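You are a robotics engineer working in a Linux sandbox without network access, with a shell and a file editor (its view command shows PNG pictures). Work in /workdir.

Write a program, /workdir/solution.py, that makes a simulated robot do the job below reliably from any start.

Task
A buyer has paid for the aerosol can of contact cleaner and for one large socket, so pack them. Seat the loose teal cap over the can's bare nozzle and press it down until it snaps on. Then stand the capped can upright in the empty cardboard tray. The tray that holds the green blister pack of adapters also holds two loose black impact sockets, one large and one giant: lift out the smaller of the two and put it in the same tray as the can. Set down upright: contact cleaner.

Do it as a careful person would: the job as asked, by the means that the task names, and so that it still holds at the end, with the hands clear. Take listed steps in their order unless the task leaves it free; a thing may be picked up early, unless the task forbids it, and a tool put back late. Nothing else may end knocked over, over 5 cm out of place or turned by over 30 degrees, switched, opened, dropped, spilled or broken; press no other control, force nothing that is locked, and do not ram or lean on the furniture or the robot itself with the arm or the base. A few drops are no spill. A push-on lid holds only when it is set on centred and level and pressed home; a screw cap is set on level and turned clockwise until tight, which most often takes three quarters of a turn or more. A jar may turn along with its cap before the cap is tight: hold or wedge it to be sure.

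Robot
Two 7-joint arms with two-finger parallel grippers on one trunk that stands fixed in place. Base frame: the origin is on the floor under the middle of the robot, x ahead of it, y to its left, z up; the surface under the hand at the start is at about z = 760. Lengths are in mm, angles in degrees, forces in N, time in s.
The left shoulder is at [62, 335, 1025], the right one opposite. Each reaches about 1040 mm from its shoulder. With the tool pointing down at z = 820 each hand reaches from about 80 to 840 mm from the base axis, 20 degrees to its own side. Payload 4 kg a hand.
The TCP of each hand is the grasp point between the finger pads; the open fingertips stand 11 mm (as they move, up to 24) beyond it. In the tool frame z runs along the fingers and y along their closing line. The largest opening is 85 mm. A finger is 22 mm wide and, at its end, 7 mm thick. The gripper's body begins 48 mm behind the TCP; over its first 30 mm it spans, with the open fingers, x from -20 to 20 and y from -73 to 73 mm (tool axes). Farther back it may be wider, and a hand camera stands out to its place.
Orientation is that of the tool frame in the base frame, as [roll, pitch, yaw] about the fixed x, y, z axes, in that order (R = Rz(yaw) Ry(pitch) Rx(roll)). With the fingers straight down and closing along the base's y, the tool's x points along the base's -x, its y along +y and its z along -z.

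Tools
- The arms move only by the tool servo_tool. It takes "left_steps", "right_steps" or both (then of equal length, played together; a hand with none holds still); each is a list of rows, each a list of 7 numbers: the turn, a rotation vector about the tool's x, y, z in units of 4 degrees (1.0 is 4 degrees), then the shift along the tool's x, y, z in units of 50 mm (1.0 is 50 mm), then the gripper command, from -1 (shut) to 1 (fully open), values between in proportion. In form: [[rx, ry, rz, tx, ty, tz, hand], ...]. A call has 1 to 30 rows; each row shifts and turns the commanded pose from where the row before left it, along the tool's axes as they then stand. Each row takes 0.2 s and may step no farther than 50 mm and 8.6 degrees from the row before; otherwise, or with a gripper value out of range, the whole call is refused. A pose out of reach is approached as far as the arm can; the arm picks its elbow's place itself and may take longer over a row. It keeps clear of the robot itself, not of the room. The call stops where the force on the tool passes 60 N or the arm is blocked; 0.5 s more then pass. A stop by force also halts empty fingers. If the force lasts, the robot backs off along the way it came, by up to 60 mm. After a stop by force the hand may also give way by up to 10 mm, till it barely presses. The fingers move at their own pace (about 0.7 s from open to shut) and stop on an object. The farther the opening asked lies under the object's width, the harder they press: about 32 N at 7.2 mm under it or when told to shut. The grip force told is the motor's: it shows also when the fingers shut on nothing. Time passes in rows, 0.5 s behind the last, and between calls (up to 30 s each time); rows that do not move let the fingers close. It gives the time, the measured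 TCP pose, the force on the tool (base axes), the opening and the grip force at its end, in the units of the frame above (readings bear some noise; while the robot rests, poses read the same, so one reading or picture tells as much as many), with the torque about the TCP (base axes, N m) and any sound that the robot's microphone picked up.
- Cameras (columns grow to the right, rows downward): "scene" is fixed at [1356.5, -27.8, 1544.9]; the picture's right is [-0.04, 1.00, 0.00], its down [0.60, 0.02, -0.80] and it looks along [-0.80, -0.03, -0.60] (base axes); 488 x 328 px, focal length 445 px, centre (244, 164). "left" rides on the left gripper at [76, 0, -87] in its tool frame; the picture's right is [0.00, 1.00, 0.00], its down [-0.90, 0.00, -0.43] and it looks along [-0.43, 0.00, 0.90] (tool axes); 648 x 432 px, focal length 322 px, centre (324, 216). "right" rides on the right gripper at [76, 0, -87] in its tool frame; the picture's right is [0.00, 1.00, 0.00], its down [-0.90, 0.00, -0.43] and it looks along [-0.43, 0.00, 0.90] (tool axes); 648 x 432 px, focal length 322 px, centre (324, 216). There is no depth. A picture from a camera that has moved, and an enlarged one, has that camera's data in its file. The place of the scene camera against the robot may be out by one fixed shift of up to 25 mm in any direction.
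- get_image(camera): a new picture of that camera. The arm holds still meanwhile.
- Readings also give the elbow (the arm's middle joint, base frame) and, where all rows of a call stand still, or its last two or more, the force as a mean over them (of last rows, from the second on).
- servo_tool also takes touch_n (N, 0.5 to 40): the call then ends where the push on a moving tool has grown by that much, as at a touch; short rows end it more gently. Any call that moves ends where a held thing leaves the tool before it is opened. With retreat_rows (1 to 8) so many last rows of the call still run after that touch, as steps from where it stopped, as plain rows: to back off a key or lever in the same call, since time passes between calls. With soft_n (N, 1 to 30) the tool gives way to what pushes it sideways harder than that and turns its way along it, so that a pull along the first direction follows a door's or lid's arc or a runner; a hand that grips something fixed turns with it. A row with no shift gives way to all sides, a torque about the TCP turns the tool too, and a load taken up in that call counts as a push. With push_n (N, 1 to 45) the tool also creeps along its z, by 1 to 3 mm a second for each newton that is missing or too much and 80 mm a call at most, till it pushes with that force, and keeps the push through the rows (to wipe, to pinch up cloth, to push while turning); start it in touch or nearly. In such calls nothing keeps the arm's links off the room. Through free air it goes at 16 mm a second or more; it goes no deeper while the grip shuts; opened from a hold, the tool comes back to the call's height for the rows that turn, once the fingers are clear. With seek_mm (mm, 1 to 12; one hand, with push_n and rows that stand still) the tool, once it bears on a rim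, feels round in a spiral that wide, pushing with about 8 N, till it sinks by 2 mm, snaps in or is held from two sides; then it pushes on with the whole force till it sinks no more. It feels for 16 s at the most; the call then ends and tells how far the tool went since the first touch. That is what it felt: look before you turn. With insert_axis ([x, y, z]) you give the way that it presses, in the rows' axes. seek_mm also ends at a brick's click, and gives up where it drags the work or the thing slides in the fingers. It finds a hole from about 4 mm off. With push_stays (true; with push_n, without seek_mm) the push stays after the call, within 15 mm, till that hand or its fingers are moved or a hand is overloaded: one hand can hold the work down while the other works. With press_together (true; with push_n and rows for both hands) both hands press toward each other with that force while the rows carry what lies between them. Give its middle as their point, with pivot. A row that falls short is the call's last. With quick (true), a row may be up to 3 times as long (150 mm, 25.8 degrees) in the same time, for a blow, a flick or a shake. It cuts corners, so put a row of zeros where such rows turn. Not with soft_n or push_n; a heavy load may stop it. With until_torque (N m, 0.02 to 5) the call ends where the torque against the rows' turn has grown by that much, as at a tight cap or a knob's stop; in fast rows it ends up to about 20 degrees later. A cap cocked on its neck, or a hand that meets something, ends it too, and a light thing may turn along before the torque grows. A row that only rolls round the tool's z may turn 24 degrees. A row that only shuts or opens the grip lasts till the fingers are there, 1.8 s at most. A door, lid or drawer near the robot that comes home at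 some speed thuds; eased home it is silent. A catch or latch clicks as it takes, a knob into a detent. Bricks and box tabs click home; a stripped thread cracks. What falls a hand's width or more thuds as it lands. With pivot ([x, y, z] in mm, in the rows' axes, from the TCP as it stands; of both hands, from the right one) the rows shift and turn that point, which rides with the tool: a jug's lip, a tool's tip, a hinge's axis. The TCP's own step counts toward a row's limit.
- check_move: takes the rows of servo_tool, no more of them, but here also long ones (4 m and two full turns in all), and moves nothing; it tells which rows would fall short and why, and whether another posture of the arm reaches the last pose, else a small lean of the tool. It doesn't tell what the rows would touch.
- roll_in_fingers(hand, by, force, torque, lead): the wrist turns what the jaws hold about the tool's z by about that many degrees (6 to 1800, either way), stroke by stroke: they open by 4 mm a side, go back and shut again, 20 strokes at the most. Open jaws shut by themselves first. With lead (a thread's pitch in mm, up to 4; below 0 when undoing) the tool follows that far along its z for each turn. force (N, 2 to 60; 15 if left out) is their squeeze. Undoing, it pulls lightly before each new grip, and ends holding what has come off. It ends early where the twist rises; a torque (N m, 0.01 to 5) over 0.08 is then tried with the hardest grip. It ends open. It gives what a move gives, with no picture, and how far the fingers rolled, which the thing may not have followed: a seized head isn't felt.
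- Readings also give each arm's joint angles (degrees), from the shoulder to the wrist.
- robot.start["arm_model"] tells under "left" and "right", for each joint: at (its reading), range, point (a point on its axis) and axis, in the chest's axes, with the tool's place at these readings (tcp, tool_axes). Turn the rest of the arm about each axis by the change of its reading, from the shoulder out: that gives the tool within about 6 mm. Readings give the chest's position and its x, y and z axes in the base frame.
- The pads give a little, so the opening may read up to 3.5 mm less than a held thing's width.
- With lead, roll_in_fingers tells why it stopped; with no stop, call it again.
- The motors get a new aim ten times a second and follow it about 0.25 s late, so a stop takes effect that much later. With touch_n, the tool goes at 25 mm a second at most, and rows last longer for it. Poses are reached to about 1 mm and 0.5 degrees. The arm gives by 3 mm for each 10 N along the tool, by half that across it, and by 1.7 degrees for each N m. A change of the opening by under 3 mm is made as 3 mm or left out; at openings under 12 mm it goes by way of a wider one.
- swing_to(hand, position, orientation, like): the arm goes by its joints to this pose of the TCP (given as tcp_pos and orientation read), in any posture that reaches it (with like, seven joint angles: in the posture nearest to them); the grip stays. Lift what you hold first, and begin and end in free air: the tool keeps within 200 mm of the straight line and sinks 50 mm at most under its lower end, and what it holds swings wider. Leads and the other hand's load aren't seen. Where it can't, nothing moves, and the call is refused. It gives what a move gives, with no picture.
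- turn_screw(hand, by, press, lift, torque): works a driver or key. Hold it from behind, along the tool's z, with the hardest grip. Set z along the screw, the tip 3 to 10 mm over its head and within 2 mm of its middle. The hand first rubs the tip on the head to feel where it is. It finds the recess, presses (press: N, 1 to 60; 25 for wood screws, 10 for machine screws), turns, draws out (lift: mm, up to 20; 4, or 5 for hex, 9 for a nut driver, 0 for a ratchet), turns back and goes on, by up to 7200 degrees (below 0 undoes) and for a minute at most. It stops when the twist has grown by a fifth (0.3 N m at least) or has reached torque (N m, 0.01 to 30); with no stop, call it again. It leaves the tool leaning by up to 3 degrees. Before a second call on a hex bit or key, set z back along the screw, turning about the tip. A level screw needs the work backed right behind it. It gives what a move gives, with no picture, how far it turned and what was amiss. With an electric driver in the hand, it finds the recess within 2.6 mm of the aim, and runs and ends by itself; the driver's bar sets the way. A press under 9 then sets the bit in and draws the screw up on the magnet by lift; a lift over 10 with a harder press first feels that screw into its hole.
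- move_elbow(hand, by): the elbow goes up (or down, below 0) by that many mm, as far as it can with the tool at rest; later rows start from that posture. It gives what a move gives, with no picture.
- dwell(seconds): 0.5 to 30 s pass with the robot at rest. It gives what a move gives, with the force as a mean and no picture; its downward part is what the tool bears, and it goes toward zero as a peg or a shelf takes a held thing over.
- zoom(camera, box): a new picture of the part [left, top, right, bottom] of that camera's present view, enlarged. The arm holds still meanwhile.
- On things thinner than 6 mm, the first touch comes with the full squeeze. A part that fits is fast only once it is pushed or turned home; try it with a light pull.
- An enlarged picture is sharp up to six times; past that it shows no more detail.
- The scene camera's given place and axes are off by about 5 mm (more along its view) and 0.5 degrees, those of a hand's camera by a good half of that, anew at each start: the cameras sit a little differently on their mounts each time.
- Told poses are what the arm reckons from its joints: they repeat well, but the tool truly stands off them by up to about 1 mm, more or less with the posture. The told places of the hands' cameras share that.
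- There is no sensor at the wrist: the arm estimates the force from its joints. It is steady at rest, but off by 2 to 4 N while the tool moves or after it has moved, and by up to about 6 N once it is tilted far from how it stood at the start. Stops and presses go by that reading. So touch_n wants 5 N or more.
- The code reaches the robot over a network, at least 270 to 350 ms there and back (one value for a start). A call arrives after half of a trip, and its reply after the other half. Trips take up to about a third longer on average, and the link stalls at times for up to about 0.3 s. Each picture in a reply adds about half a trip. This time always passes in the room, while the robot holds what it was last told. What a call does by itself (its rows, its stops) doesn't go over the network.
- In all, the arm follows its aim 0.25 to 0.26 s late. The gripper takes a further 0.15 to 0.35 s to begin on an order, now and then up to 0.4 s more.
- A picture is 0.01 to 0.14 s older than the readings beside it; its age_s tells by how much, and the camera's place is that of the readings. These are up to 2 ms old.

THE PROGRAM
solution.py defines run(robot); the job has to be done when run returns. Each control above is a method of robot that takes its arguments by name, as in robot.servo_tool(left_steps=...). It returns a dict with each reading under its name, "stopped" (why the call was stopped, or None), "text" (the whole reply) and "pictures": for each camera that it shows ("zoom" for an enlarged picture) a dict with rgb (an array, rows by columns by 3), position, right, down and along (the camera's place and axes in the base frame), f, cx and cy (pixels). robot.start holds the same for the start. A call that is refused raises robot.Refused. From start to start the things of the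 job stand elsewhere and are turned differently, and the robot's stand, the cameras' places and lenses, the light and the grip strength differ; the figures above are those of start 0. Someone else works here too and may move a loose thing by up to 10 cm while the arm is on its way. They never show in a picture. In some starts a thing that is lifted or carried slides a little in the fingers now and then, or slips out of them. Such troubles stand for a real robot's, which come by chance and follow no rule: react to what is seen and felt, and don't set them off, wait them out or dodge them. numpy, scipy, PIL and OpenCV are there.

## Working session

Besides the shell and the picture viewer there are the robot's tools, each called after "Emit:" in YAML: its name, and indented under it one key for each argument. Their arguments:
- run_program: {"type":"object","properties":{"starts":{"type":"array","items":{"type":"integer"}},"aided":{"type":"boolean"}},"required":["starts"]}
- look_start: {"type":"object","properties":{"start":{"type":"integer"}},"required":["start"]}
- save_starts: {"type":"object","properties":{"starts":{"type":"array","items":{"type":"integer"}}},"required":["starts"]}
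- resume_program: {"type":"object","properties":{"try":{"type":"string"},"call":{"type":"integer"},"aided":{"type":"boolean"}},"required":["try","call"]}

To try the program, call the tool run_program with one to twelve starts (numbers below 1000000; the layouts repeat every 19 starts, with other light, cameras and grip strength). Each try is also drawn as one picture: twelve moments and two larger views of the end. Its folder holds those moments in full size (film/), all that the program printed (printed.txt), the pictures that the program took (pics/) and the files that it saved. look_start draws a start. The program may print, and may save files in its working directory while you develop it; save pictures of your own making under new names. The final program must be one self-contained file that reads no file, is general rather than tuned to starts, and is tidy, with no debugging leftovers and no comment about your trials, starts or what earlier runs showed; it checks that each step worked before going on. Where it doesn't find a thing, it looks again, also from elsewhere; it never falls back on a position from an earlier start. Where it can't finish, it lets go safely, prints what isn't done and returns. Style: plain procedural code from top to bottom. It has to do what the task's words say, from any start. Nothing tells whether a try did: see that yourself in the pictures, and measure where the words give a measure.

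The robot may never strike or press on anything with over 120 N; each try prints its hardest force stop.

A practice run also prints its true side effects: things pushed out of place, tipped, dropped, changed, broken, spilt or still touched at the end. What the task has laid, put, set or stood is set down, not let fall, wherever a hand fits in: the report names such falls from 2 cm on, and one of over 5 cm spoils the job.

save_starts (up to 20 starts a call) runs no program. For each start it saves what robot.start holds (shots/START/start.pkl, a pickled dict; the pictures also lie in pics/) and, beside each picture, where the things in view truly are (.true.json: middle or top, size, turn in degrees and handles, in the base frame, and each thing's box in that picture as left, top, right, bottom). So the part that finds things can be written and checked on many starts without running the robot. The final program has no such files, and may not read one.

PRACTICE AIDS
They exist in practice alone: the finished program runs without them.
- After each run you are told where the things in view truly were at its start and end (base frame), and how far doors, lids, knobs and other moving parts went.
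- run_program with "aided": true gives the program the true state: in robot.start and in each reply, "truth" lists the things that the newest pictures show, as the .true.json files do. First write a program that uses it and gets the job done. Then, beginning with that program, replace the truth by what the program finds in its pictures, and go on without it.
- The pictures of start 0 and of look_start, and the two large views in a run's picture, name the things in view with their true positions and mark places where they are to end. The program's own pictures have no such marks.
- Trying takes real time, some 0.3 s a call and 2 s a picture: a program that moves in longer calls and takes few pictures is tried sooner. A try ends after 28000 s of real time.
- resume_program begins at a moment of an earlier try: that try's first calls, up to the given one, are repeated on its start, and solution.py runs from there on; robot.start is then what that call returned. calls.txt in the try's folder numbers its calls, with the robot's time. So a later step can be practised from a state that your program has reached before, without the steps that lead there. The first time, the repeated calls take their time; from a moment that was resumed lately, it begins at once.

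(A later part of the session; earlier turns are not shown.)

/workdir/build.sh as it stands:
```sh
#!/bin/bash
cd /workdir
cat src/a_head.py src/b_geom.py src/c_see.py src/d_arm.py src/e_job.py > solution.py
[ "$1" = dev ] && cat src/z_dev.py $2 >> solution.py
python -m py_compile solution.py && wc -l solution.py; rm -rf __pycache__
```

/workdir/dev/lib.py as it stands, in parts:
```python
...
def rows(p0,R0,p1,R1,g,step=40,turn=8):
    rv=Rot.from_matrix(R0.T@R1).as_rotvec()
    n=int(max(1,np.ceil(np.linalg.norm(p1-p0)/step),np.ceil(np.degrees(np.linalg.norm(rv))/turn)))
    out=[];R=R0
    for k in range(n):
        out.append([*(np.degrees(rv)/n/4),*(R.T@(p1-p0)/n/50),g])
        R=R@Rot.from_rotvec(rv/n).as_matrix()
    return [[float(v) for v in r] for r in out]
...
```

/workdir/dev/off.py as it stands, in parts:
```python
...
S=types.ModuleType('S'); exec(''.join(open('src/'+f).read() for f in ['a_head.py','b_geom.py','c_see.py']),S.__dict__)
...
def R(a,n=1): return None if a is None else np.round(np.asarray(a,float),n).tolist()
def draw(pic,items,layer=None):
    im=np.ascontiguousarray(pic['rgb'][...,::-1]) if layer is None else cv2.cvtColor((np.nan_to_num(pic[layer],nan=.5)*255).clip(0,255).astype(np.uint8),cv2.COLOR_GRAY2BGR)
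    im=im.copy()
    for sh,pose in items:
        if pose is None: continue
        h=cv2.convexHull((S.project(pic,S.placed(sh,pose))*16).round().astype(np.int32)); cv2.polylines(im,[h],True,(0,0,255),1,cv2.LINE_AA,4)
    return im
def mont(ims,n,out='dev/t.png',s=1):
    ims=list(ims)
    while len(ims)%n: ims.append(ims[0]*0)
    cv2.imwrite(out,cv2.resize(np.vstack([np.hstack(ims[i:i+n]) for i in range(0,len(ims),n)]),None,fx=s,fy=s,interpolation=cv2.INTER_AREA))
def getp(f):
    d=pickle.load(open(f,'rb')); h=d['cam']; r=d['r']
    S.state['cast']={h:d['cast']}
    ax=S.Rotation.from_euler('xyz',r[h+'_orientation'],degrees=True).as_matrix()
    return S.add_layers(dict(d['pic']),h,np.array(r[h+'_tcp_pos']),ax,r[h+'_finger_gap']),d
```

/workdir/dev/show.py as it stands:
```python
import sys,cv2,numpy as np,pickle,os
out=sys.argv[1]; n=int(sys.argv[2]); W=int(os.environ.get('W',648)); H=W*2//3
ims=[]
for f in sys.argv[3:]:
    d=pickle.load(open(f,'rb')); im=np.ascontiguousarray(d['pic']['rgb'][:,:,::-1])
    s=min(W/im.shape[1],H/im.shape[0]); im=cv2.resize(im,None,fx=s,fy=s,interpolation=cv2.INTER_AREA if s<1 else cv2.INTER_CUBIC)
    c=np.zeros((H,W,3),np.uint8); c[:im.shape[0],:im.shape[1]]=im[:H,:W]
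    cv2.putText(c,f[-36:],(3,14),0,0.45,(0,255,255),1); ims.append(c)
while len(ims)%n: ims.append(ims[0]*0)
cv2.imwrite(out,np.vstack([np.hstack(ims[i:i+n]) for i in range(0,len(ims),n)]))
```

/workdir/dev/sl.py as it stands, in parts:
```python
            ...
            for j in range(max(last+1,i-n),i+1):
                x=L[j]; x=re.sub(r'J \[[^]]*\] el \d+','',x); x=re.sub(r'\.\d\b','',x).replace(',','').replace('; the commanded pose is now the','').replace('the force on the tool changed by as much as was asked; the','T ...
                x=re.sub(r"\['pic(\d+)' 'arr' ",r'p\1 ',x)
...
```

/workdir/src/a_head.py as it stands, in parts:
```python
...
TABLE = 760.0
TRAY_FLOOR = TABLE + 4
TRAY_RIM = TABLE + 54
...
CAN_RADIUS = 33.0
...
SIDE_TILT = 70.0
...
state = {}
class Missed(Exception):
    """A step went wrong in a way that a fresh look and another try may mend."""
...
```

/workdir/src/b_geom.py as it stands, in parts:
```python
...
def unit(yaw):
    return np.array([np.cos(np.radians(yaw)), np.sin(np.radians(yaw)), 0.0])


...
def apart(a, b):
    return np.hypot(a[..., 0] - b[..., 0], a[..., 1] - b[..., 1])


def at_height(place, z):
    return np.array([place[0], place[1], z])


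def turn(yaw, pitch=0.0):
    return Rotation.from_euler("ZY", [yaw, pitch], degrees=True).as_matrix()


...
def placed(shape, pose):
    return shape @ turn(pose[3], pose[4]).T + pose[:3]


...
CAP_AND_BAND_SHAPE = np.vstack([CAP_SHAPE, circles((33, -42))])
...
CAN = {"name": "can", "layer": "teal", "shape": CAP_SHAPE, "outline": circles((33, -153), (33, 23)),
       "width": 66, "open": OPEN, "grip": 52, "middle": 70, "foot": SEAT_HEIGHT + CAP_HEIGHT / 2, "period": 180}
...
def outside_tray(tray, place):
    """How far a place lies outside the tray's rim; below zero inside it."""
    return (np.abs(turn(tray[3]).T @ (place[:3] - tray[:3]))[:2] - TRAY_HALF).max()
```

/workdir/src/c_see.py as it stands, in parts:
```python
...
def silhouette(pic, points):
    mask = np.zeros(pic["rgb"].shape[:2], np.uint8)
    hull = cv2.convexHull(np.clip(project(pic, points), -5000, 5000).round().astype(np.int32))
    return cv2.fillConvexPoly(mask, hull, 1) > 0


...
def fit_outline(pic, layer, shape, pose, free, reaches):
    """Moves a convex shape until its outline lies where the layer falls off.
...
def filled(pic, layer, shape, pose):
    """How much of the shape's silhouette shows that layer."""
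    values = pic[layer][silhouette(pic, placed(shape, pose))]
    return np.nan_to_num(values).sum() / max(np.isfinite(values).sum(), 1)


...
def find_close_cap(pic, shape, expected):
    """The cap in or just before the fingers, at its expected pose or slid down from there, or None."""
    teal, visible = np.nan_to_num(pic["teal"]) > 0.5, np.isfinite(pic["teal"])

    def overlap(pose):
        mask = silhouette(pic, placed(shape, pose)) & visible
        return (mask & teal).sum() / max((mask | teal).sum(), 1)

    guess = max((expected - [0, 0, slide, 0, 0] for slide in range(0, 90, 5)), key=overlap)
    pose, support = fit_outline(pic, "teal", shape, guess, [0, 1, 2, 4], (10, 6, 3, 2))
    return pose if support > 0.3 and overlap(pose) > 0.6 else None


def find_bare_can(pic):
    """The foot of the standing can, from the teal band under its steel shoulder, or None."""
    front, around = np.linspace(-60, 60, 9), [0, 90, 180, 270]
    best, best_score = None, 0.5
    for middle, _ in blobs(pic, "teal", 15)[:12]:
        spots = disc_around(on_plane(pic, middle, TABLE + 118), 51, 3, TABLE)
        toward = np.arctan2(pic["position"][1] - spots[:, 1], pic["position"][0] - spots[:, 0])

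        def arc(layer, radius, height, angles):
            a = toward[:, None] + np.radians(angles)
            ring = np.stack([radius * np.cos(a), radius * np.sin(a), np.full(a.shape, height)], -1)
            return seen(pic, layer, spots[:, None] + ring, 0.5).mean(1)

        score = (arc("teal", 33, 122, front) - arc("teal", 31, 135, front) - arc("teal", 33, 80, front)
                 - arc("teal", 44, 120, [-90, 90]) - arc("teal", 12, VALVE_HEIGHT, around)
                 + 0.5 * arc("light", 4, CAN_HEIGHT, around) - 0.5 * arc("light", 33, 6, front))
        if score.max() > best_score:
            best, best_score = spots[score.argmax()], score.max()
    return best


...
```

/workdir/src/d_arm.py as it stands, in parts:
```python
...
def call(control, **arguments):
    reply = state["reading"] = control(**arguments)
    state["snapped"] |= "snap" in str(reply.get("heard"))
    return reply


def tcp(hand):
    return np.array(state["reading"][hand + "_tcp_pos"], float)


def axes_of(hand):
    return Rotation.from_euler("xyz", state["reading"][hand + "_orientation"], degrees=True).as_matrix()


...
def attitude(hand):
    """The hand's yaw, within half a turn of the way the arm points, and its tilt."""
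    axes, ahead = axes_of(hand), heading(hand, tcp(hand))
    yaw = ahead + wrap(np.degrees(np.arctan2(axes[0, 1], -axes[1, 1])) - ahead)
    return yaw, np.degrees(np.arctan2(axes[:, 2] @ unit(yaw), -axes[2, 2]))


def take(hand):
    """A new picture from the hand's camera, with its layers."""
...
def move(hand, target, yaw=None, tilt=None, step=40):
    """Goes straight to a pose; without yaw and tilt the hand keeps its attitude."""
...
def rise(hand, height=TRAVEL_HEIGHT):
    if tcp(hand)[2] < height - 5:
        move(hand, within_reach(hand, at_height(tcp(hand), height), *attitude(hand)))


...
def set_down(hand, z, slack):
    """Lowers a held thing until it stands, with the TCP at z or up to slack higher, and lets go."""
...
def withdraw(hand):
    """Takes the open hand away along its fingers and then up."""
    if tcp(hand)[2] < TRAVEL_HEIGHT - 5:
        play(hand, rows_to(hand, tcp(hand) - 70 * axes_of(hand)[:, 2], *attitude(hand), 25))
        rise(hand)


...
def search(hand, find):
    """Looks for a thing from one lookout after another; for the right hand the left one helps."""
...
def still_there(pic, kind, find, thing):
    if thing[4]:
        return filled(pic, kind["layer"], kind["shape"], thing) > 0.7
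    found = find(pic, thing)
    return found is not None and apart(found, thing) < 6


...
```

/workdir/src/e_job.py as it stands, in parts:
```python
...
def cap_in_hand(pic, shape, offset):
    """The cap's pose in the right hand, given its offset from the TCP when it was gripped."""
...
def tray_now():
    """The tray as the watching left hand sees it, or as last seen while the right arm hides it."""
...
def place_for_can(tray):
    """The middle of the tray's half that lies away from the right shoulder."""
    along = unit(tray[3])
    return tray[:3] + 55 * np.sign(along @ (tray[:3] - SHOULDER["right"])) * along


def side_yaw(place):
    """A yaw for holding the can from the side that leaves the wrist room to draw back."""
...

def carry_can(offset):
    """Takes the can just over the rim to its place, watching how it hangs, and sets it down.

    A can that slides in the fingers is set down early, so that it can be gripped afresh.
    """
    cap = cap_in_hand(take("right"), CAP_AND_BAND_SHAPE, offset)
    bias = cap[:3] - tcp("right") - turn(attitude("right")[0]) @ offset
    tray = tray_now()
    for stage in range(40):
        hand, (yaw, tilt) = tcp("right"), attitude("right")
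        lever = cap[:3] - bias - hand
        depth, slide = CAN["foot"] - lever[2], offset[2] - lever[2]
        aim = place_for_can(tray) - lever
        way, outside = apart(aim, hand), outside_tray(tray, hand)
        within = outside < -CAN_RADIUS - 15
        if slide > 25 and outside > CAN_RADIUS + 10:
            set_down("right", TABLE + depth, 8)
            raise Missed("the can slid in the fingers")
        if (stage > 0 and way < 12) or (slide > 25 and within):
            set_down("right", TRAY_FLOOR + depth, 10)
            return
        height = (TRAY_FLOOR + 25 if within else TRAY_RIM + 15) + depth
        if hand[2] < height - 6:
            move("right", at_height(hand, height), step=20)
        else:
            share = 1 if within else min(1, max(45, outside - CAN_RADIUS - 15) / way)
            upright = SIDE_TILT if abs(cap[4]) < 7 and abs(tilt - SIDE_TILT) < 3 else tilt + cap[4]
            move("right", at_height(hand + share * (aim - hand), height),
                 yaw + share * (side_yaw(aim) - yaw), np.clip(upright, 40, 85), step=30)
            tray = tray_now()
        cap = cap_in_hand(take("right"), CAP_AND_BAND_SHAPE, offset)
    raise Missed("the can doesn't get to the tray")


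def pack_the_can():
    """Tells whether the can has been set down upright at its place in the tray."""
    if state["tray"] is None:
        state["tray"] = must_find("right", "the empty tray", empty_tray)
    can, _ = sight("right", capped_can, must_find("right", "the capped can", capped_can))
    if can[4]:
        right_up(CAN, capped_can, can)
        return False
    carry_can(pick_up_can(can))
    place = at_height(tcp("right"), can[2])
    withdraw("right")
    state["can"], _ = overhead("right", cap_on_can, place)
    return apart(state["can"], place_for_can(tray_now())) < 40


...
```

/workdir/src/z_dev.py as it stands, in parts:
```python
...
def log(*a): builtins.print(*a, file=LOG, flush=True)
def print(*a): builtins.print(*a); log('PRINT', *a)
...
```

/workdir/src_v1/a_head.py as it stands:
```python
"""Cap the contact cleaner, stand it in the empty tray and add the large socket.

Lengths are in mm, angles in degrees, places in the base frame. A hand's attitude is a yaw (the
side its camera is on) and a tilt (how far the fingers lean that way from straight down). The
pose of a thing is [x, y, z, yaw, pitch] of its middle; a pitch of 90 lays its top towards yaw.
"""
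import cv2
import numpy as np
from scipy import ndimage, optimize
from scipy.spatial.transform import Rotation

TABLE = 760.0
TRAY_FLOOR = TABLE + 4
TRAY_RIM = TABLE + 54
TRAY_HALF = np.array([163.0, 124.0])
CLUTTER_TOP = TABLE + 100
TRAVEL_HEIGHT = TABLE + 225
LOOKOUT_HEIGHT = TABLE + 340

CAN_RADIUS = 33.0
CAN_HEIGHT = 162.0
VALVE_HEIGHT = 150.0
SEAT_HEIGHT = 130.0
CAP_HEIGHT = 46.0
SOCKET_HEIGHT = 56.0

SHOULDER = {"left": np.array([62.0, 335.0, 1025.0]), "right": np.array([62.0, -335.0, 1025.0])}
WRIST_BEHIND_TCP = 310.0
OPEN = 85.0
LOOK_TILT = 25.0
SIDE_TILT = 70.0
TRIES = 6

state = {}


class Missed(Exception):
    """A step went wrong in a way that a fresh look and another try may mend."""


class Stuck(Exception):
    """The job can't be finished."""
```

```bash
cd /workdir && f(){ sed -e 's/  */ /g' -e 's/J \[[^]]*\] el [0-9]*//' -e 's/\.[0-9]\b//g' -e 's/,//g' -e 's/the force on the tool changed by as much as was asked; the/TOUCH/' -e 's/; the commanded pose is now the//' | grep -v "truth tray\|truth lid\|side_yaw\|find_cap " | cut -c1-130; }; n=$(grep -n FORCED runs/024_start36/log.txt | head -1 | cut -d: -f1); grep -n "PRINT\|tip_over" runs/024_start36/log.txt | cut -c1-120; sed -n "$n,\$p" runs/024_start36/log.txt | f | head -150
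```

```text
68:PRINT Trying again: forced fall of can
94:PRINT Trying again: the held thing slipped out
152:   tip_over ['can', [506.2, -453.1, 793.0, 88.2, 90.0], 268.2, 153.0] -> None 0.0s
192:PRINT Trying again: the can slid in the fingers
234:PRINT Trying again: the held thing isn't seen in the fingers
277:PRINT Trying again: the capped can isn't to be seen
299:PRINT Trying again: the capped can isn't to be seen
321:PRINT Stopped: the capped can isn't to be seen. Not done: stand the can in the tray; put the socket in the tray; che
FORCED can 2
PRINT Trying again: forced fall of can
 t87 r [418 -337 963] [58 70] F [1 4 0] gap 85 0  
 truth can [ 506. -385. 793.] tilt 90 yaw 94
 t88 r [418 -338 984] [58 69] F [0 5 0] gap 85 0  
 t89 r [418 -338 1061] [58 69] F [0 6 0] gap 85 0  
 t97 r [500 -279 1099] [7 25] F [0 1 1] gap 85 0  
 t98 r [499 -280 1101] [7 24] F [0 2 1] gap 85 0  
 find_fallen_can ['pic17'] -> [432 -388 793 185 90] 0.6s
 t101 r [400 -383 984] [-8 25] F [0 1 0] gap 85 0  
 find_fallen_can ['pic18'] -> [431 -388 793 183 90] 0.7s
 t104 r [440 -389 1099] [-8 24] F [0 1 0] gap 85 0  
 t106 r [398 -384 984] [-7 24] F [0 3 0] gap 85 0  
 find_fallen_can ['pic20'] -> [431 -389 793 183 90] 0.6s
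 least_tilt ['right' [431 -389 793 183 90] 45] -> 0 0.0s
 roomiest_yaw ['right' 'can' 'pic20' [431 -389 793 183 90] [501 -384 800] 0 None] -> 3 0.0s
 t109 r [501 -384 985] [3 0] F [-1 0 1] gap 85 0  
 t110 r [501 -384 870] [3 0] F [-0 0 0] gap 85 0  
 t115 r [501 -384 800] [3 0] F [-0 0 1] gap 85 0  
 t116 r [501 -384 800] [3 0] F [-0 0 1] gap 65 29  
 t118 r [502 -384 872] [3 0] F [0 0 0] gap 52 0  the held thing left the tool 
 truth can [ 502. -383. 793.] tilt 90 yaw 93
PRINT Trying again: the held thing slipped out
 t120 r [501 -384 872] [3 0] F [0 0 0] gap 85 0  
 t121 r [501 -384 943] [3 0] F [-0 0 -1] gap 85 0  
 t122 r [501 -384 984] [3 0] F [-0 0 0] gap 85 0  
 t124 r [500 -278 1099] [7 25] F [0 3 0] gap 85 0  
 find_fallen_can ['pic22'] -> [428 -386 793 184 90] 0.7s
 t127 r [396 -383 984] [-8 25] F [0 2 0] gap 85 0  
 find_fallen_can ['pic23'] -> [427 -386 793 183 90] 0.6s
 t130 r [438 -386 1101] [-7 24] F [-0 0 -0] gap 85 0  
 t132 r [395 -381 984] [-8 25] F [0 2 0] gap 85 0  
 find_fallen_can ['pic25'] -> [427 -386 793 183 90] 0.4s
 least_tilt ['right' [427 -386 793 183 90] 45] -> 0 0.0s
 roomiest_yaw ['right' 'can' 'pic25' [427 -386 793 183 90] [497 -382 800] 0 None] -> 3 0.0s
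 t134 r [498 -383 985] [3 0] F [-0 1 2] gap 85 0  
 t136 r [496 -382 870] [2 0] F [-1 1 1] gap 85 0  
 t140 r [496 -382 799] [3 -0] F [-0 0 1] gap 85 0  
 t142 r [496 -382 800] [3 -0] F [-1 0 3] gap 65 30  
 t143 r [496 -382 872] [3 -0] F [0 1 -1] gap 65 29  
 truth can [ 501. -382. 865.] tilt 90 yaw 92
 t146 r [508 -520 870] [-89 -0] F [-0 1 -2] gap 65 29  
 truth can [ 509. -525. 863.] tilt 90 yaw -3
 t148 r [507 -520 831] [-90 -0] F [0 1 -1] gap 65 29  
 truth can [ 507. -525. 824.] tilt 90 yaw -4
 t151 r [508 -520 800] [-90 -0] F [0 0 -1] gap 65 29  : TOUCH 
 truth can [ 508. -525. 793.] tilt 90 yaw -1
 t153 r [508 -520 800] [-90 -0] F [0 0 1] gap 85 0  
 carry ['right' [508 -520 800] -89 72 None] -> None 0.0s
 t154 r [507 -521 870] [-90 -0] F [-0 1 0] gap 85 0  
 t156 r [508 -521 985] [-90 -0] F [-0 -1 0] gap 85 0  
 t159 r [499 -279 1099] [7 24] F [0 1 -0] gap 85 0  
 find_fallen_can ['pic27'] -> [504 -453 793 88 90] 0.6s
 t163 r [471 -446 985] [-14 24] F [1 2 0] gap 85 0  
 find_fallen_can ['pic28'] -> [506 -453 793 87 90] 0.5s
 t165 r [438 -451 1100] [-17 25] F [1 1 -0] gap 85 0  
 t167 r [475 -444 984] [-15 24] F [0 1 0] gap 85 0  
 find_fallen_can ['pic30'] -> [506 -453 793 88 90] 0.4s
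 t172 r [507 -396 984] [-91 55] F [0 -3 -0] gap 85 0  
 t174 r [507 -395 833] [-91 54] F [1 -2 -0] gap 85 0  
 t178 r [507 -453 792] [-91 55] F [2 -0 -0] gap 85 0  
 t179 r [507 -452 793] [-91 55] F [2 -0 -0] gap 65 30  
 t182 r [501 -640 915] [-91 -34] F [-0 2 1] gap 65 30  
 truth can [ 503. -641. 841.] tilt 1 yaw -86
 t183 r [502 -640 914] [-91 -35] F [-0 2 3] gap 65 29  
 t185 r [501 -640 914] [-91 -35] F [-2 3 0] gap 65 29  TOUCH 
 truth can [ 503. -641. 841.] tilt 0 yaw -86
 t186 r [501 -639 914] [-91 -35] F [-1 3 1] gap 85 0  
 tip_over ['can' [506 -453 793 88 90] 268 153] -> None 0.0s
 t188 r [500 -680 971] [-91 -34] F [-0 2 0] gap 84 0  
 t189 r [501 -680 985] [-91 -34] F [-0 2 0] gap 84 0  
 t193 r [500 -279 1102] [7 24] F [-0 1 0] gap 85 0  
 t194 r [500 -280 1100] [7 25] F [0 2 0] gap 85 0  
 find_fallen_can ['pic31'] -> None 0.1s
 find_fallen_can ['pic32'] -> None 0.0s
 t197 r [700 -299 1098] [3 24] F [1 2 -0] gap 85 0  
 find_fallen_can ['pic33'] -> None 0.0s
 find_fallen_can ['pic34'] -> None 0.0s
 t200 r [558 -130 1099] [22 25] F [1 1 0] gap 85 0  
 find_fallen_can ['pic35'] -> None 0.7s
 find_fallen_can ['pic36'] -> None 0.0s
 t205 r [521 -479 1099] [-17 24] F [0 -0 -0] gap 85 0  
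 t208 r [474 -620 1043] [-34 25] F [0 1 1] gap 85 0  
 t210 r [475 -620 1060] [-34 25] F [0 1 0] gap 85 0  
 t217 r [423 -641 1059] [0 69] F [0 4 0] gap 85 0  
 t218 r [424 -640 876] [0 69] F [1 4 -0] gap 85 0  
 find_close_cap ['pic39' 'arr' [501 -640 913 0 0]] -> [508 -641 908 0 -1] 0.0s
 t221 r [498 -642 851] [0 70] F [1 5 -0] gap 85 0  
 t223 r [498 -641 851] [0 70] F [0 5 -0] gap 65 30  
 find_close_cap ['pic40' 'arr' [501 -640 913 0 0]] -> [507 -641 909 0 -1] 0.0s
 t226 r [498 -641 921] [0 69] F [1 6 0] gap 65 22  
 truth can [ 488. -639. 842.] tilt 2 yaw -86
 find_close_cap ['pic42' 'arr' [501 -640 982 0 0]] -> [493 -641 906 0 -3] 0.0s
 t227 r [497 -641 921] [0 69] F [1 7 1] gap 65 29  
 t229 r [498 -641 921] [0 69] F [1 6 1] gap 65 29  TOUCH 
 t231 r [498 -642 921] [0 69] F [1 5 0] gap 84 0  
 truth can [ 487. -636. 841.] tilt 0 yaw -85
PRINT Trying again: the can slid in the fingers
 t232 r [432 -642 944] [0 69] F [2 3 -0] gap 84 0  
 t234 r [433 -641 984] [0 69] F [2 4 -0] gap 84 0  
 t235 r [432 -642 1060] [0 69] F [1 5 -1] gap 84 0  
 t242 r [499 -279 1099] [7 24] F [0 1 -0] gap 84 0  
 t243 r [500 -280 1099] [7 25] F [-0 2 -0] gap 84 0  
 find_fallen_can ['pic43'] -> None 0.3s
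 find_fallen_can ['pic44'] -> None 0.0s
 t247 r [700 -300 1100] [3 25] F [0 2 0] gap 84 0  
 find_fallen_can ['pic45'] -> None 0.0s
 find_fallen_can ['pic46'] -> None 0.0s
 t251 r [561 -128 1100] [22 24] F [0 3 -0] gap 84 0  
 find_fallen_can ['pic47'] -> None 0.6s
 find_fallen_can ['pic48'] -> None 0.0s
 t256 r [518 -478 1102] [-17 24] F [1 2 0] gap 84 0  
 t258 r [519 -481 1099] [-17 24] F [1 2 0] gap 84 0  
 t261 r [459 -612 1042] [-35 25] F [1 1 1] gap 84 0  
 t262 r [459 -612 1059] [-35 25] F [0 0 0] gap 84 0  
 t271 r [408 -642 1059] [4 70] F [2 5 0] gap 84 0  
 t273 r [408 -642 877] [4 70] F [0 5 -1] gap 84 0  
 find_close_cap ['pic51' 'arr' [485 -636 913 4 0]] -> [492 -636 908 4 -0] 0.0s
 t276 r [481 -637 850] [4 69] F [1 5 -0] gap 84 0  
 t277 r [481 -637 850] [4 70] F [1 4 0] gap 65 29  
 find_close_cap ['pic52' 'arr' [485 -636 913 4 0]] -> [491 -636 909 4 -1] 0.0s
 t280 r [481 -636 918] [4 69] F [1 6 -4] gap 65 29  
 truth can [ 488. -635. 909.] tilt 1 yaw -85
 find_close_cap ['pic54' 'arr' [485 -635 981 4 0]] -> [491 -635 977 4 -0] 0.0s
 t282 r [572 -572 921] [2 70] F [2 4 0] gap 66 29  
 truth can [ 536. -580. 847.] tilt 17 yaw -74
 find_close_cap ['pic56' 'arr' [576 -571 983 2 0]] -> None 0.0s
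PRINT Trying again: the held thing isn't seen in the fingers
 t284 r [572 -572 984] [2 70] F [2 5 -4] gap 65 29  
 truth can [ 539. -576. 907.] tilt 14 yaw -76
 t286 r [481 -637 984] [4 70] F [2 4 -3] gap 65 30  
 truth can [ 449. -641. 908.] tilt 14 yaw -74
 t287 r [482 -637 926] [4 70] F [2 4 -2] gap 65 29  
 truth can [ 449. -642. 849.] tilt 14 yaw -74
 t289 r [481 -638 923] [4 70] F [2 4 0] gap 65 29  TOUCH 
 truth can [ 449. -643. 846.] tilt 14 yaw -74
 t290 r [482 -638 923] [4 70] F [1 4 1] gap 65 29  TOUCH 
 t292 r [481 -637 923] [4 70] F [1 4 0] gap 84 0  
 t293 r [415 -642 945] [4 70] F [2 4 -1] gap 84 0  
 truth can [ 280. -647. 533.] tilt 121 yaw -97
 t294 r [416 -642 985] [4 70] F [1 5 -0] gap 84 0  thud thud thud thud
 truth can [-310. -712. 33.] tilt 90 yaw -83
 t295 r [416 -642 1060] [4 70] F [2 4 -1] gap 84 0  
 truth can [-310. -714. 33.] tilt 90 yaw -83
 t302 r [499 -279 1100] [7 25] F [0 2 -0] gap 84 0  
 t303 r [500 -281 1100] [6 25] F [0 2 1] gap 84 0  
 find_fallen_can ['pic57'] -> None 0.0s
 find_fallen_can ['pic58'] -> None 0.0s
 t307 r [700 -297 1099] [3 24] F [0 2 0] gap 84 0  
 t308 r [699 -300 1100] [3 25] F [0 1 0] gap 84 0  
```

```bash
cd /workdir && cat dev/off.py; W=430 python dev/show.py /tmp/a.png 3 runs/024_start36/p054_right.pkl runs/024_start36/p042_right.pkl runs/024_start36/p056_right.pkl; f(){ sed -e 's/  */ /g' -e 's/J \[[^]]*\] el [0-9]*//' -e 's/\.[0-9]\b//g' -e 's/,//g' -e 's/the force on the tool changed by as much as was asked; the/TOUCH/' -e 's/; the commanded pose is now the//' | grep -v "truth tray\|side_yaw\|find_cap " | cut -c1-130; }; n=$(grep -n FORCED runs/024_start25/log.txt | head -1 | cut -d: -f1); sed -n "$n,\$p" runs/024_start25/log.txt | f | head -42
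```

```text
import sys,time,pickle; sys.path.insert(0,'dev')
from util import load,glob,np,cv2,Rot
import types
S=types.ModuleType('S'); exec(''.join(open('src/'+f).read() for f in ['a_head.py','b_geom.py','c_see.py']),S.__dict__)
def get(f):
    d=load(f); h=d['cam']; r=d['r']
    pic=S.add_layers(dict(d['pic']),h,np.array(r[h+'_tcp_pos']),Rot.from_euler('xyz',r[h+'_orientation'],degrees=True).as_matrix(),r[h+'_finger_gap'])
    pic['T']=d['T']; pic['r']=r; pic['f_']=f
    return pic
def tag(d,t,k=0):
    fs=sorted(glob.glob(d+'/s*_'+t+'.pkl')); return get(fs[k]) if fs else None
def prime(d):
    S.state['cast']={}
    tag(d,'surveyR') or tag(d,'survey'); tag(d,'watch') or tag(d,'sock_put')
def R(a,n=1): return None if a is None else np.round(np.asarray(a,float),n).tolist()
def draw(pic,items,layer=None):
    im=np.ascontiguousarray(pic['rgb'][...,::-1]) if layer is None else cv2.cvtColor((np.nan_to_num(pic[layer],nan=.5)*255).clip(0,255).astype(np.uint8),cv2.COLOR_GRAY2BGR)
    im=im.copy()
    for sh,pose in items:
        if pose is None: continue
        h=cv2.convexHull((S.project(pic,S.placed(sh,pose))*16).round().astype(np.int32)); cv2.polylines(im,[h],True,(0,0,255),1,cv2.LINE_AA,4)
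    return im
def mont(ims,n,out='dev/t.png',s=1):
    ims=list(ims)
    while len(ims)%n: ims.append(ims[0]*0)
    cv2.imwrite(out,cv2.resize(np.vstack([np.hstack(ims[i:i+n]) for i in range(0,len(ims),n)]),None,fx=s,fy=s,interpolation=cv2.INTER_AREA))
def getp(f):
    d=pickle.load(open(f,'rb')); h=d['cam']; r=d['r']
    S.state['cast']={h:d['cast']}
    ax=S.Rotation.from_euler('xyz',r[h+'_orientation'],degrees=True).as_matrix()
    return S.add_layers(dict(d['pic']),h,np.array(r[h+'_tcp_pos']),ax,r[h+'_finger_gap']),d
FORCED can 3
PRINT Trying again: forced fall of can
 t119 r [536 -447 894] [17 70] F [-2 -1 -0] gap 85 0  
 truth can [ 584. -504. 793.] tilt 90 yaw 78
 truth lid [ 514. -488. 793.] tilt 90 yaw -102
 t121 r [536 -448 985] [17 70] F [-2 -1 -2] gap 85 0  
 truth can [ 561. -609. 793.] tilt 90 yaw -102
 truth lid [ 490. -594. 793.] tilt 90 yaw 78
 t122 r [536 -448 1059] [18 70] F [-4 0 0] gap 85 0  
 truth can [ 552. -647. 793.] tilt 90 yaw -102
 truth lid [ 482. -632. 793.] tilt 90 yaw -102
 t129 r [499 -279 1099] [6 25] F [-2 -1 -2] gap 85 0  
 t130 r [499 -280 1099] [7 25] F [-2 -1 -1] gap 85 0  
 find_fallen_can ['pic22'] -> None 1.0s
 find_fallen_can ['pic23'] -> [490 -635 793 229 90] 0.8s
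 t135 r [464 -618 986] [-34 25] F [-3 -1 -1] gap 85 0  
 find_fallen_can ['pic24'] -> [482 -633 793 167 90] 0.6s
 t138 r [440 -479 1100] [-21 25] F [-2 -0 -0] gap 85 0  
 t141 r [456 -614 984] [-35 24] F [-3 -3 -2] gap 85 0  
 find_fallen_can ['pic26'] -> [481 -632 793 167 90] 0.4s
 least_tilt ['right' [481 -632 793 167 90] 45] -> 0 0.0s
 roomiest_yaw ['right' 'can' 'pic26' [481 -632 793 167 90] [550 -647 800] 0 None] -> -12 0.0s
 t143 r [550 -648 986] [-12 0] F [-2 -2 -2] gap 85 0  
 t145 r [551 -647 870] [-12 0] F [-2 -1 -0] gap 85 0  
PRINT Trying again: the can isn't where it was seen
 t147 r [550 -647 940] [-12 -0] F [-2 -0 -1] gap 85 0  
 t148 r [549 -647 984] [-12 -0] F [-3 0 -0] gap 85 0  
 t151 r [499 -280 1100] [7 25] F [-1 -0 -1] gap 85 0  
 find_fallen_can ['pic28'] -> [481 -630 793 171 90] 1.2s
 t155 r [455 -612 984] [-35 24] F [-2 -0 -1] gap 85 0  
 find_fallen_can ['pic29'] -> [482 -632 793 167 90] 0.5s
 t158 r [438 -478 1099] [-20 25] F [-0 -2 -0] gap 85 0  
 t161 r [456 -614 984] [-35 25] F [-3 -0 -1] gap 85 0  
 find_fallen_can ['pic31'] -> [482 -632 793 167 90] 0.5s
 least_tilt ['right' [482 -632 793 167 90] 45] -> 0 0.0s
 roomiest_yaw ['right' 'can' 'pic31' [482 -632 793 167 90] [550 -647 800] 0 None] -> -12 0.0s
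 t164 r [550 -647 985] [-12 -0] F [-2 -1 -0] gap 85 0  
 t165 r [550 -647 870] [-12 -0] F [-1 -0 0] gap 85 0  
PRINT Trying again: the can isn't where it was seen
 t167 r [551 -648 941] [-12 -0] F [-2 -0 -2] gap 85 0  
 t168 r [551 -647 984] [-12 0] F [-1 0 -2] gap 85 0  
 t172 r [499 -281 1100] [7 24] F [-1 -1 -1] gap 85 0  
```

View /tmp/a.png

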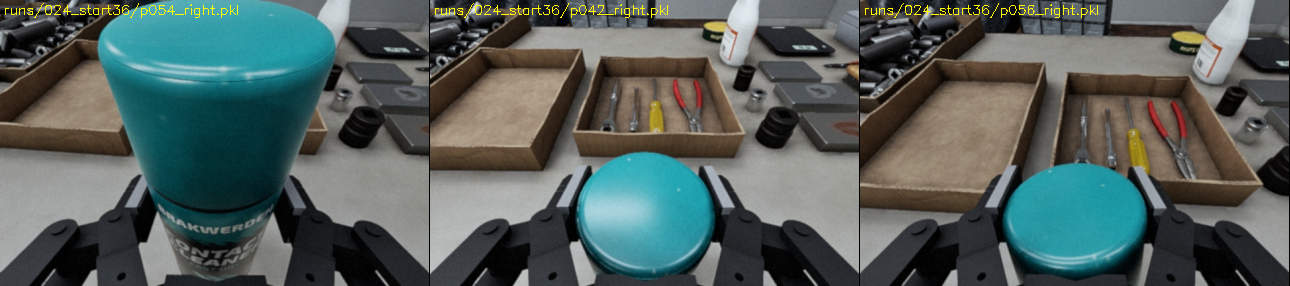

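```bash
cd /workdir && cat > dev/t9.py <<'EOF'
import sys; sys.path.insert(0,'dev')
from off import *
def find2(pic, shape, expected, pivot):
    teal, visible = np.nan_to_num(pic["teal"]) > 0.5, np.isfinite(pic["teal"])
    def overlap(pose):
        mask = S.silhouette(pic, S.placed(shape, pose)) & visible
        return (mask & teal).sum() / max((mask | teal).sum(), 1)
    out=[]
    for pitch in (0,-15,15,-30,30):
      for back in (0,-12,12):
        g=max((np.r_[pivot+S.turn(expected[3],pitch)@(S.turn(expected[3]).T@(expected[:3]-pivot)-[back,0,slide]),expected[3],pitch] for slide in range(0,90,5)),key=overlap)
        pose,sup=S.fit_outline(pic,"teal",shape,g,[0,1,2,4],(10,6,3,2))
        out.append((round(overlap(pose),2),round(sup,2),R(pose),pitch,back,round(overlap(g),2)))
    return out
ims=[]
for f,off in [('runs/024_start36/p056_right.pkl',[4,0,62]),('runs/024_start36/p042_right.pkl',[3,0,62])]:
    pic,d=getp(f); r=d['r']; p=np.array(r['right_tcp_pos']); print(p,d['T']['lid']['c'],d['T']['can']['c'],d['T']['can']['tilt'])
    o=sorted(find2(pic,S.CAP_AND_BAND_SHAPE,np.r_[p+off,2,0],p),reverse=True)
    for x in o[:9]: print(x)
    ims+= [draw(pic,[(S.CAP_AND_BAND_SHAPE,np.array(o[0][2]))],'teal'),draw(pic,[(S.CAP_AND_BAND_SHAPE,np.array(o[0][2]))])]
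mont(ims,2,'/tmp/a.png',0.8)
EOF
python dev/t9.py
```

```text
[ 572.6 -572.3  921.1] [ 556. -573.  916.] [ 536. -580.  847.] 17
(np.float64(0.89), np.float64(0.33), [563.2, -572.7, 904.0, 2.0, 6.1], -15, 12, np.float64(0.88))
(np.float64(0.89), np.float64(0.3), [563.4, -572.6, 903.5, 2.0, 5.3], -30, 12, np.float64(0.86))
(np.float64(0.88), np.float64(0.34), [562.8, -573.4, 906.9, 2.0, 16.2], -15, 0, np.float64(0.64))
(np.float64(0.88), np.float64(0.33), [562.4, -572.8, 904.7, 2.0, 4.8], 0, 12, np.float64(0.89))
(np.float64(0.88), np.float64(0.32), [563.1, -573.3, 905.9, 2.0, 13.9], 30, 0, np.float64(0.85))
(np.float64(0.88), np.float64(0.3), [566.0, -573.3, 903.0, 2.0, 15.7], 15, 12, np.float64(0.86))
(np.float64(0.87), np.float64(0.43), [560.7, -571.9, 909.0, 2.0, 15.2], 30, -12, np.float64(0.82))
(np.float64(0.87), np.float64(0.31), [566.3, -573.1, 903.4, 2.0, 18.2], 0, -12, np.float64(0.6))
(np.float64(0.87), np.float64(0.29), [563.6, -573.9, 906.6, 2.0, 18.0], 15, 0, np.float64(0.86))
[ 498.  -641.9  921.2] [ 488. -641.  914.] [ 488. -639.  842.] 2
(np.float64(0.94), np.float64(0.52), [494.2, -641.4, 905.5, 2.0, -7.7], 0, 0, np.float64(0.88))
(np.float64(0.94), np.float64(0.52), [494.2, -641.4, 905.5, 2.0, -7.8], 15, 12, np.float64(0.86))
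(np.float64(0.94), np.float64(0.5), [494.2, -641.4, 905.5, 2.0, -7.4], -15, -12, np.float64(0.49))
(np.float64(0.94), np.float64(0.5), [494.1, -641.4, 905.6, 2.0, -7.3], 0, 12, np.float64(0.88))
(np.float64(0.94), np.float64(0.48), [493.6, -641.3, 906.1, 2.0, -6.1], 30, 0, np.float64(0.86))
(np.float64(0.94), np.float64(0.48), [493.5, -641.3, 906.1, 2.0, -5.9], -15, 12, np.float64(0.89))
(np.float64(0.93), np.float64(0.57), [492.5, -641.4, 907.4, 2.0, -1.0], -15, 0, np.float64(0.75))
(np.float64(0.93), np.float64(0.51), [492.9, -641.5, 906.9, 2.0, -2.7], 30, 12, np.float64(0.82))
(np.float64(0.93), np.float64(0.45), [492.3, -641.3, 907.4, 2.0, -3.7], 0, -12, np.float64(0.7))
```

View /tmp/a.png

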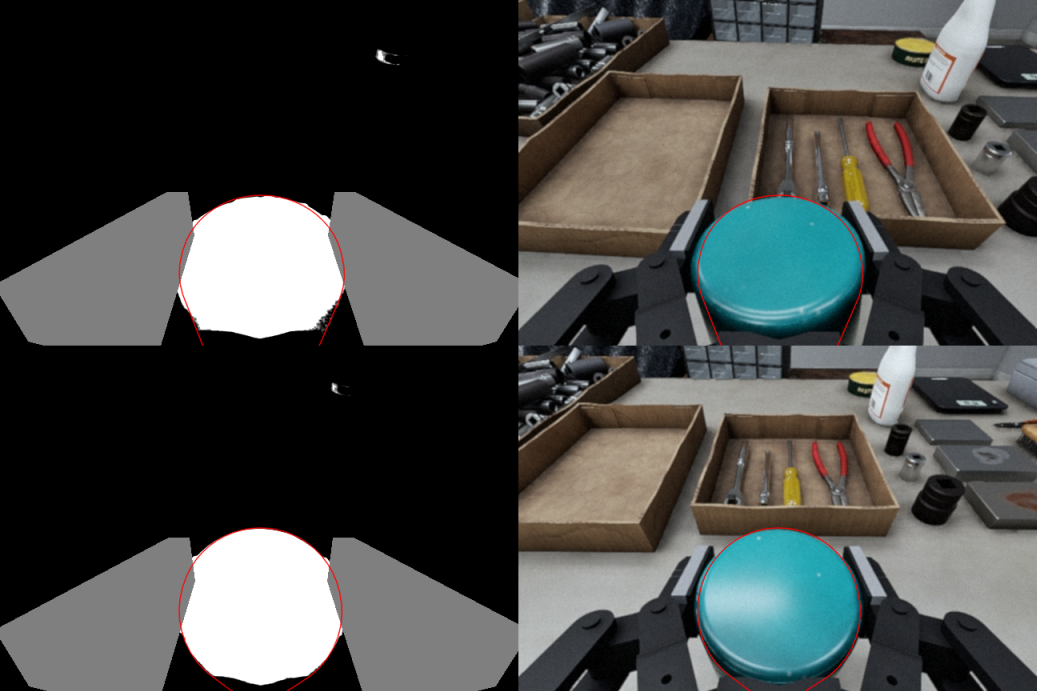

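```bash
cd /workdir && cat > /tmp/ed.py <<'EOF'
import sys
sys.path.insert(0,'dev'); from sub import *
C='c_see.py'; D='d_arm.py'; E='e_job.py'; A='a_head.py'
cut(C,'''    guess = max((expected - [0, 0, slide''','def find_bare_can','''    def confirmed(pitch):
        slides = (np.r_[expected[:3] - back * unit(expected[3]) - [0, 0, down], expected[3], pitch]
                  for back in (0, 12) for down in range(0, 90, 5))
        pose, support = fit_outline(pic, "teal", shape, max(slides, key=overlap), [0, 1, 2, 4], (10, 6, 3, 2))
        return pose, (support if support > 0.3 and overlap(pose) > 0.6 or overlap(pose) > 0.8 else 0)

    pose, support = max((confirmed(pitch) for pitch in (0, 15, 30)), key=lambda fit: fit[1])
    return pose if support else None


''')
sub(D,'''    if thing[4]:
        return filled(pic, kind["layer"], kind["shape"], thing) > 0.7
''','''    if thing[4]:
        return kind is CAN or filled(pic, kind["layer"], kind["shape"], thing) > 0.7
''')
sub(D,'''*attitude(hand), 25))
        rise(hand)''','''*attitude(hand), 10))
        rise(hand)''')
cut(E,'''        if slide > 25 and outside > CAN_RADIUS + 10:''','''        cap = cap_in_hand(take("right"), CAP_AND_BAND_SHAPE, offset)
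    raise Missed("the can doesn't''','''        upright = SIDE_TILT if abs(cap[4]) < 7 and abs(tilt - SIDE_TILT) < 3 else np.clip(tilt + cap[4], 40, 90)
        if slide > 25 and (within or outside > CAN_RADIUS + 10):
            move("right", hand + [0, 0, 10], yaw, upright)
            set_down("right", (TRAY_FLOOR if within else TABLE) + depth, 8)
            raise Missed("the can slid in the fingers")
        if stage > 0 and way < 12:
            set_down("right", TRAY_FLOOR + depth, 10)
            return
        height = (TRAY_FLOOR + 25 if within else TRAY_RIM + 15) + depth
        if hand[2] < height - 6:
            move("right", at_height(hand, height), step=20)
        else:
            share = 1 if within else min(1, max(45, outside - CAN_RADIUS - 15) / way)
            move("right", at_height(hand + share * (aim - hand), height),
                 yaw + share * (side_yaw(aim) - yaw), upright, step=30)
            tray = tray_now()
''')
EOF
python /tmp/ed.py && cat > dev/t9.py <<'EOF'
import sys,re,time; sys.path.insert(0,'dev')
from off import *
for d in sys.argv[1:]:
    for l in open(d+'/log.txt'):
        m=re.search(r"find_close_cap \['pic(\d+)', 'arr', (\[[^]]*\])\] -> (\[.*\]|None)",l)
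        if not m: continue
        pic,D=getp('%s/p%03d_right.pkl'%(d,int(m.group(1)))); ex=np.array(eval(m.group(2))); old=eval(m.group(3))
        side=abs(D['r']['right_orientation'][0])<150 or abs(D['r']['right_orientation'][1])>30
        t=time.process_time(); new=S.find_close_cap(pic,S.CAP_AND_BAND_SHAPE if side else S.SQUEEZED_CAP_SHAPE,ex); t=time.process_time()-t
        if old is None or new is None or np.abs(new-old).max()>1.5: print(d[5:],m.group(1),side,old,R(new),D['T']['lid']['c'],D['T']['lid']['tilt'],'%.2f'%t)
print(t)
EOF
python dev/t9.py runs/021* runs/024* runs/019* runs/023_start25 runs/023_start37
```

```text
024_start36 56 True None [572.7, -571.0, 907.0, 2.9, -77.7] [ 556. -573.  916.] 17 0.12
0.0911372539999995
```

```bash
cd /workdir && cat > /tmp/ed.py <<'EOF'
import sys
sys.path.insert(0,'dev'); from sub import *
C='c_see.py'
cut(C,'''    def confirmed(pitch):''','def find_bare_can','''    guesses = [np.r_[expected[:3] - back * unit(expected[3]) - [0, 0, down], expected[3], pitch]
               for back in (0, 12) for down in range(0, 90, 5) for pitch in (0, 15)]
    guess = max(guesses, key=overlap)
    pose, support = fit_outline(pic, "teal", shape, guess, [0, 1, 2, 4], (10, 6, 3, 2))
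    if support > 0.3 and overlap(pose) > 0.6 and abs(pose[4]) < 40:
        return pose
    return guess if overlap(guess) > 0.8 else None


''')
EOF
python /tmp/ed.py; python dev/t9.py runs/021* runs/024* runs/019* runs/023_start25 runs/023_start37
```

```text
024_start36 42 True [493.0, -641.5, 906.8, 0.2, -3.5] [493.7, -641.5, 906.1, 0.2, -5.3] [ 488. -641.  914.] 2 0.05
024_start36 56 True None [564.7, -571.6, 903.5, 2.9, 0.0] [ 556. -573.  916.] 17 0.05
023_start25 8 False [584.4, -405.2, 981.6, -7.5, 4.3] [584.2, -405.1, 981.3, -7.5, 5.8] [ 589. -406.  987.] 1 0.05
0.04102393899999868
```

```bash
cd /workdir && cat > /tmp/ed.py <<'EOF'
import sys
sys.path.insert(0,'dev'); from sub import *
E='e_job.py'
cut(E,'def carry_can(','def pack_the_can','''def carry_can(offset):
    """Takes the can just over the rim to its place, watching how it hangs, and sets it down.

    A can that slides in the fingers is set down early, so that it can be gripped afresh. Its foot
    may have dragged, so the hand first goes back a little the way it came.
    """
    cap = cap_in_hand(take("right"), CAP_AND_BAND_SHAPE, offset)
    bias = cap[:3] - tcp("right") - turn(attitude("right")[0]) @ offset
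    tray, hand = tray_now(), tcp("right")
    for stage in range(40):
        before, hand, (yaw, tilt) = hand, tcp("right"), attitude("right")
        lever = cap[:3] - bias - hand
        depth, slide = CAN["foot"] - lever[2], offset[2] - lever[2]
        aim = place_for_can(tray) - lever
        way, outside = apart(aim, hand), outside_tray(tray, hand)
        within = outside < -CAN_RADIUS - 15
        if slide > 25 and (within or outside > CAN_RADIUS + 10):
            move("right", hand + at_height(before - hand, 0) * 18 / max(apart(before, hand), 45))
            set_down("right", (TRAY_FLOOR if within else TABLE) + depth, 8)
            raise Missed("the can slid in the fingers")
        if stage > 0 and way < 12:
            set_down("right", TRAY_FLOOR + depth, 10)
            return
        height = (TRAY_FLOOR + 25 if within else TRAY_RIM + 15) + depth
        if hand[2] < height - 6:
            move("right", at_height(hand, height), step=20)
        else:
            share = 1 if within else min(1, max(45, outside - CAN_RADIUS - 15) / way)
            upright = SIDE_TILT if abs(cap[4]) < 7 and abs(tilt - SIDE_TILT) < 3 else tilt + cap[4]
            move("right", at_height(hand + share * (aim - hand), height),
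                 yaw + share * (side_yaw(aim) - yaw), np.clip(upright, 40, 85), step=30)
            tray = tray_now()
        cap = cap_in_hand(take("right"), CAP_AND_BAND_SHAPE, offset)
    raise Missed("the can doesn't get to the tray")


''')
EOF
python /tmp/ed.py; cat > dev/f3.py <<'EOF'

# forced slides of the can during sideways moves; stops after the can is packed
_F = {'n': 0}
_play = play
def play(hand, rows, **o):
    rng = _F.setdefault('rng', np.random.default_rng(int(abs(state['robot'].start['left_tcp_pos'][0]) * 10) + 3))
    if hand == 'right' and state['home'][hand] is not None and state['grip'][hand] == 52 and not o and np.hypot(*(axes_of(hand) @ np.sum(rows, 0)[3:6])[:2]) * 50 > 40:
        if _F['n'] < 4 and rng.random() < 0.4:
            _F['n'] += 1
            g, loose = 52 / 42.5 - 1, 70 / 42.5 - 1
            rs = [[0] * 6 + [loose]] * int(rng.integers(0, 3)) + [[float(v) for v in r] + [loose] for r in rows[:2]] + [[float(v) for v in r] + [g] for r in rows[2:]] + [[0] * 6 + [g]] * 5
            log('FORCED slide', len(rows))
            call(state['robot'].servo_tool, right_steps=rs)
            return False
    return _play(hand, rows, **o)
def pack_the_socket(): return True
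EOF
./build.sh dev dev/f3.py
```

```text
1288 solution.py
```

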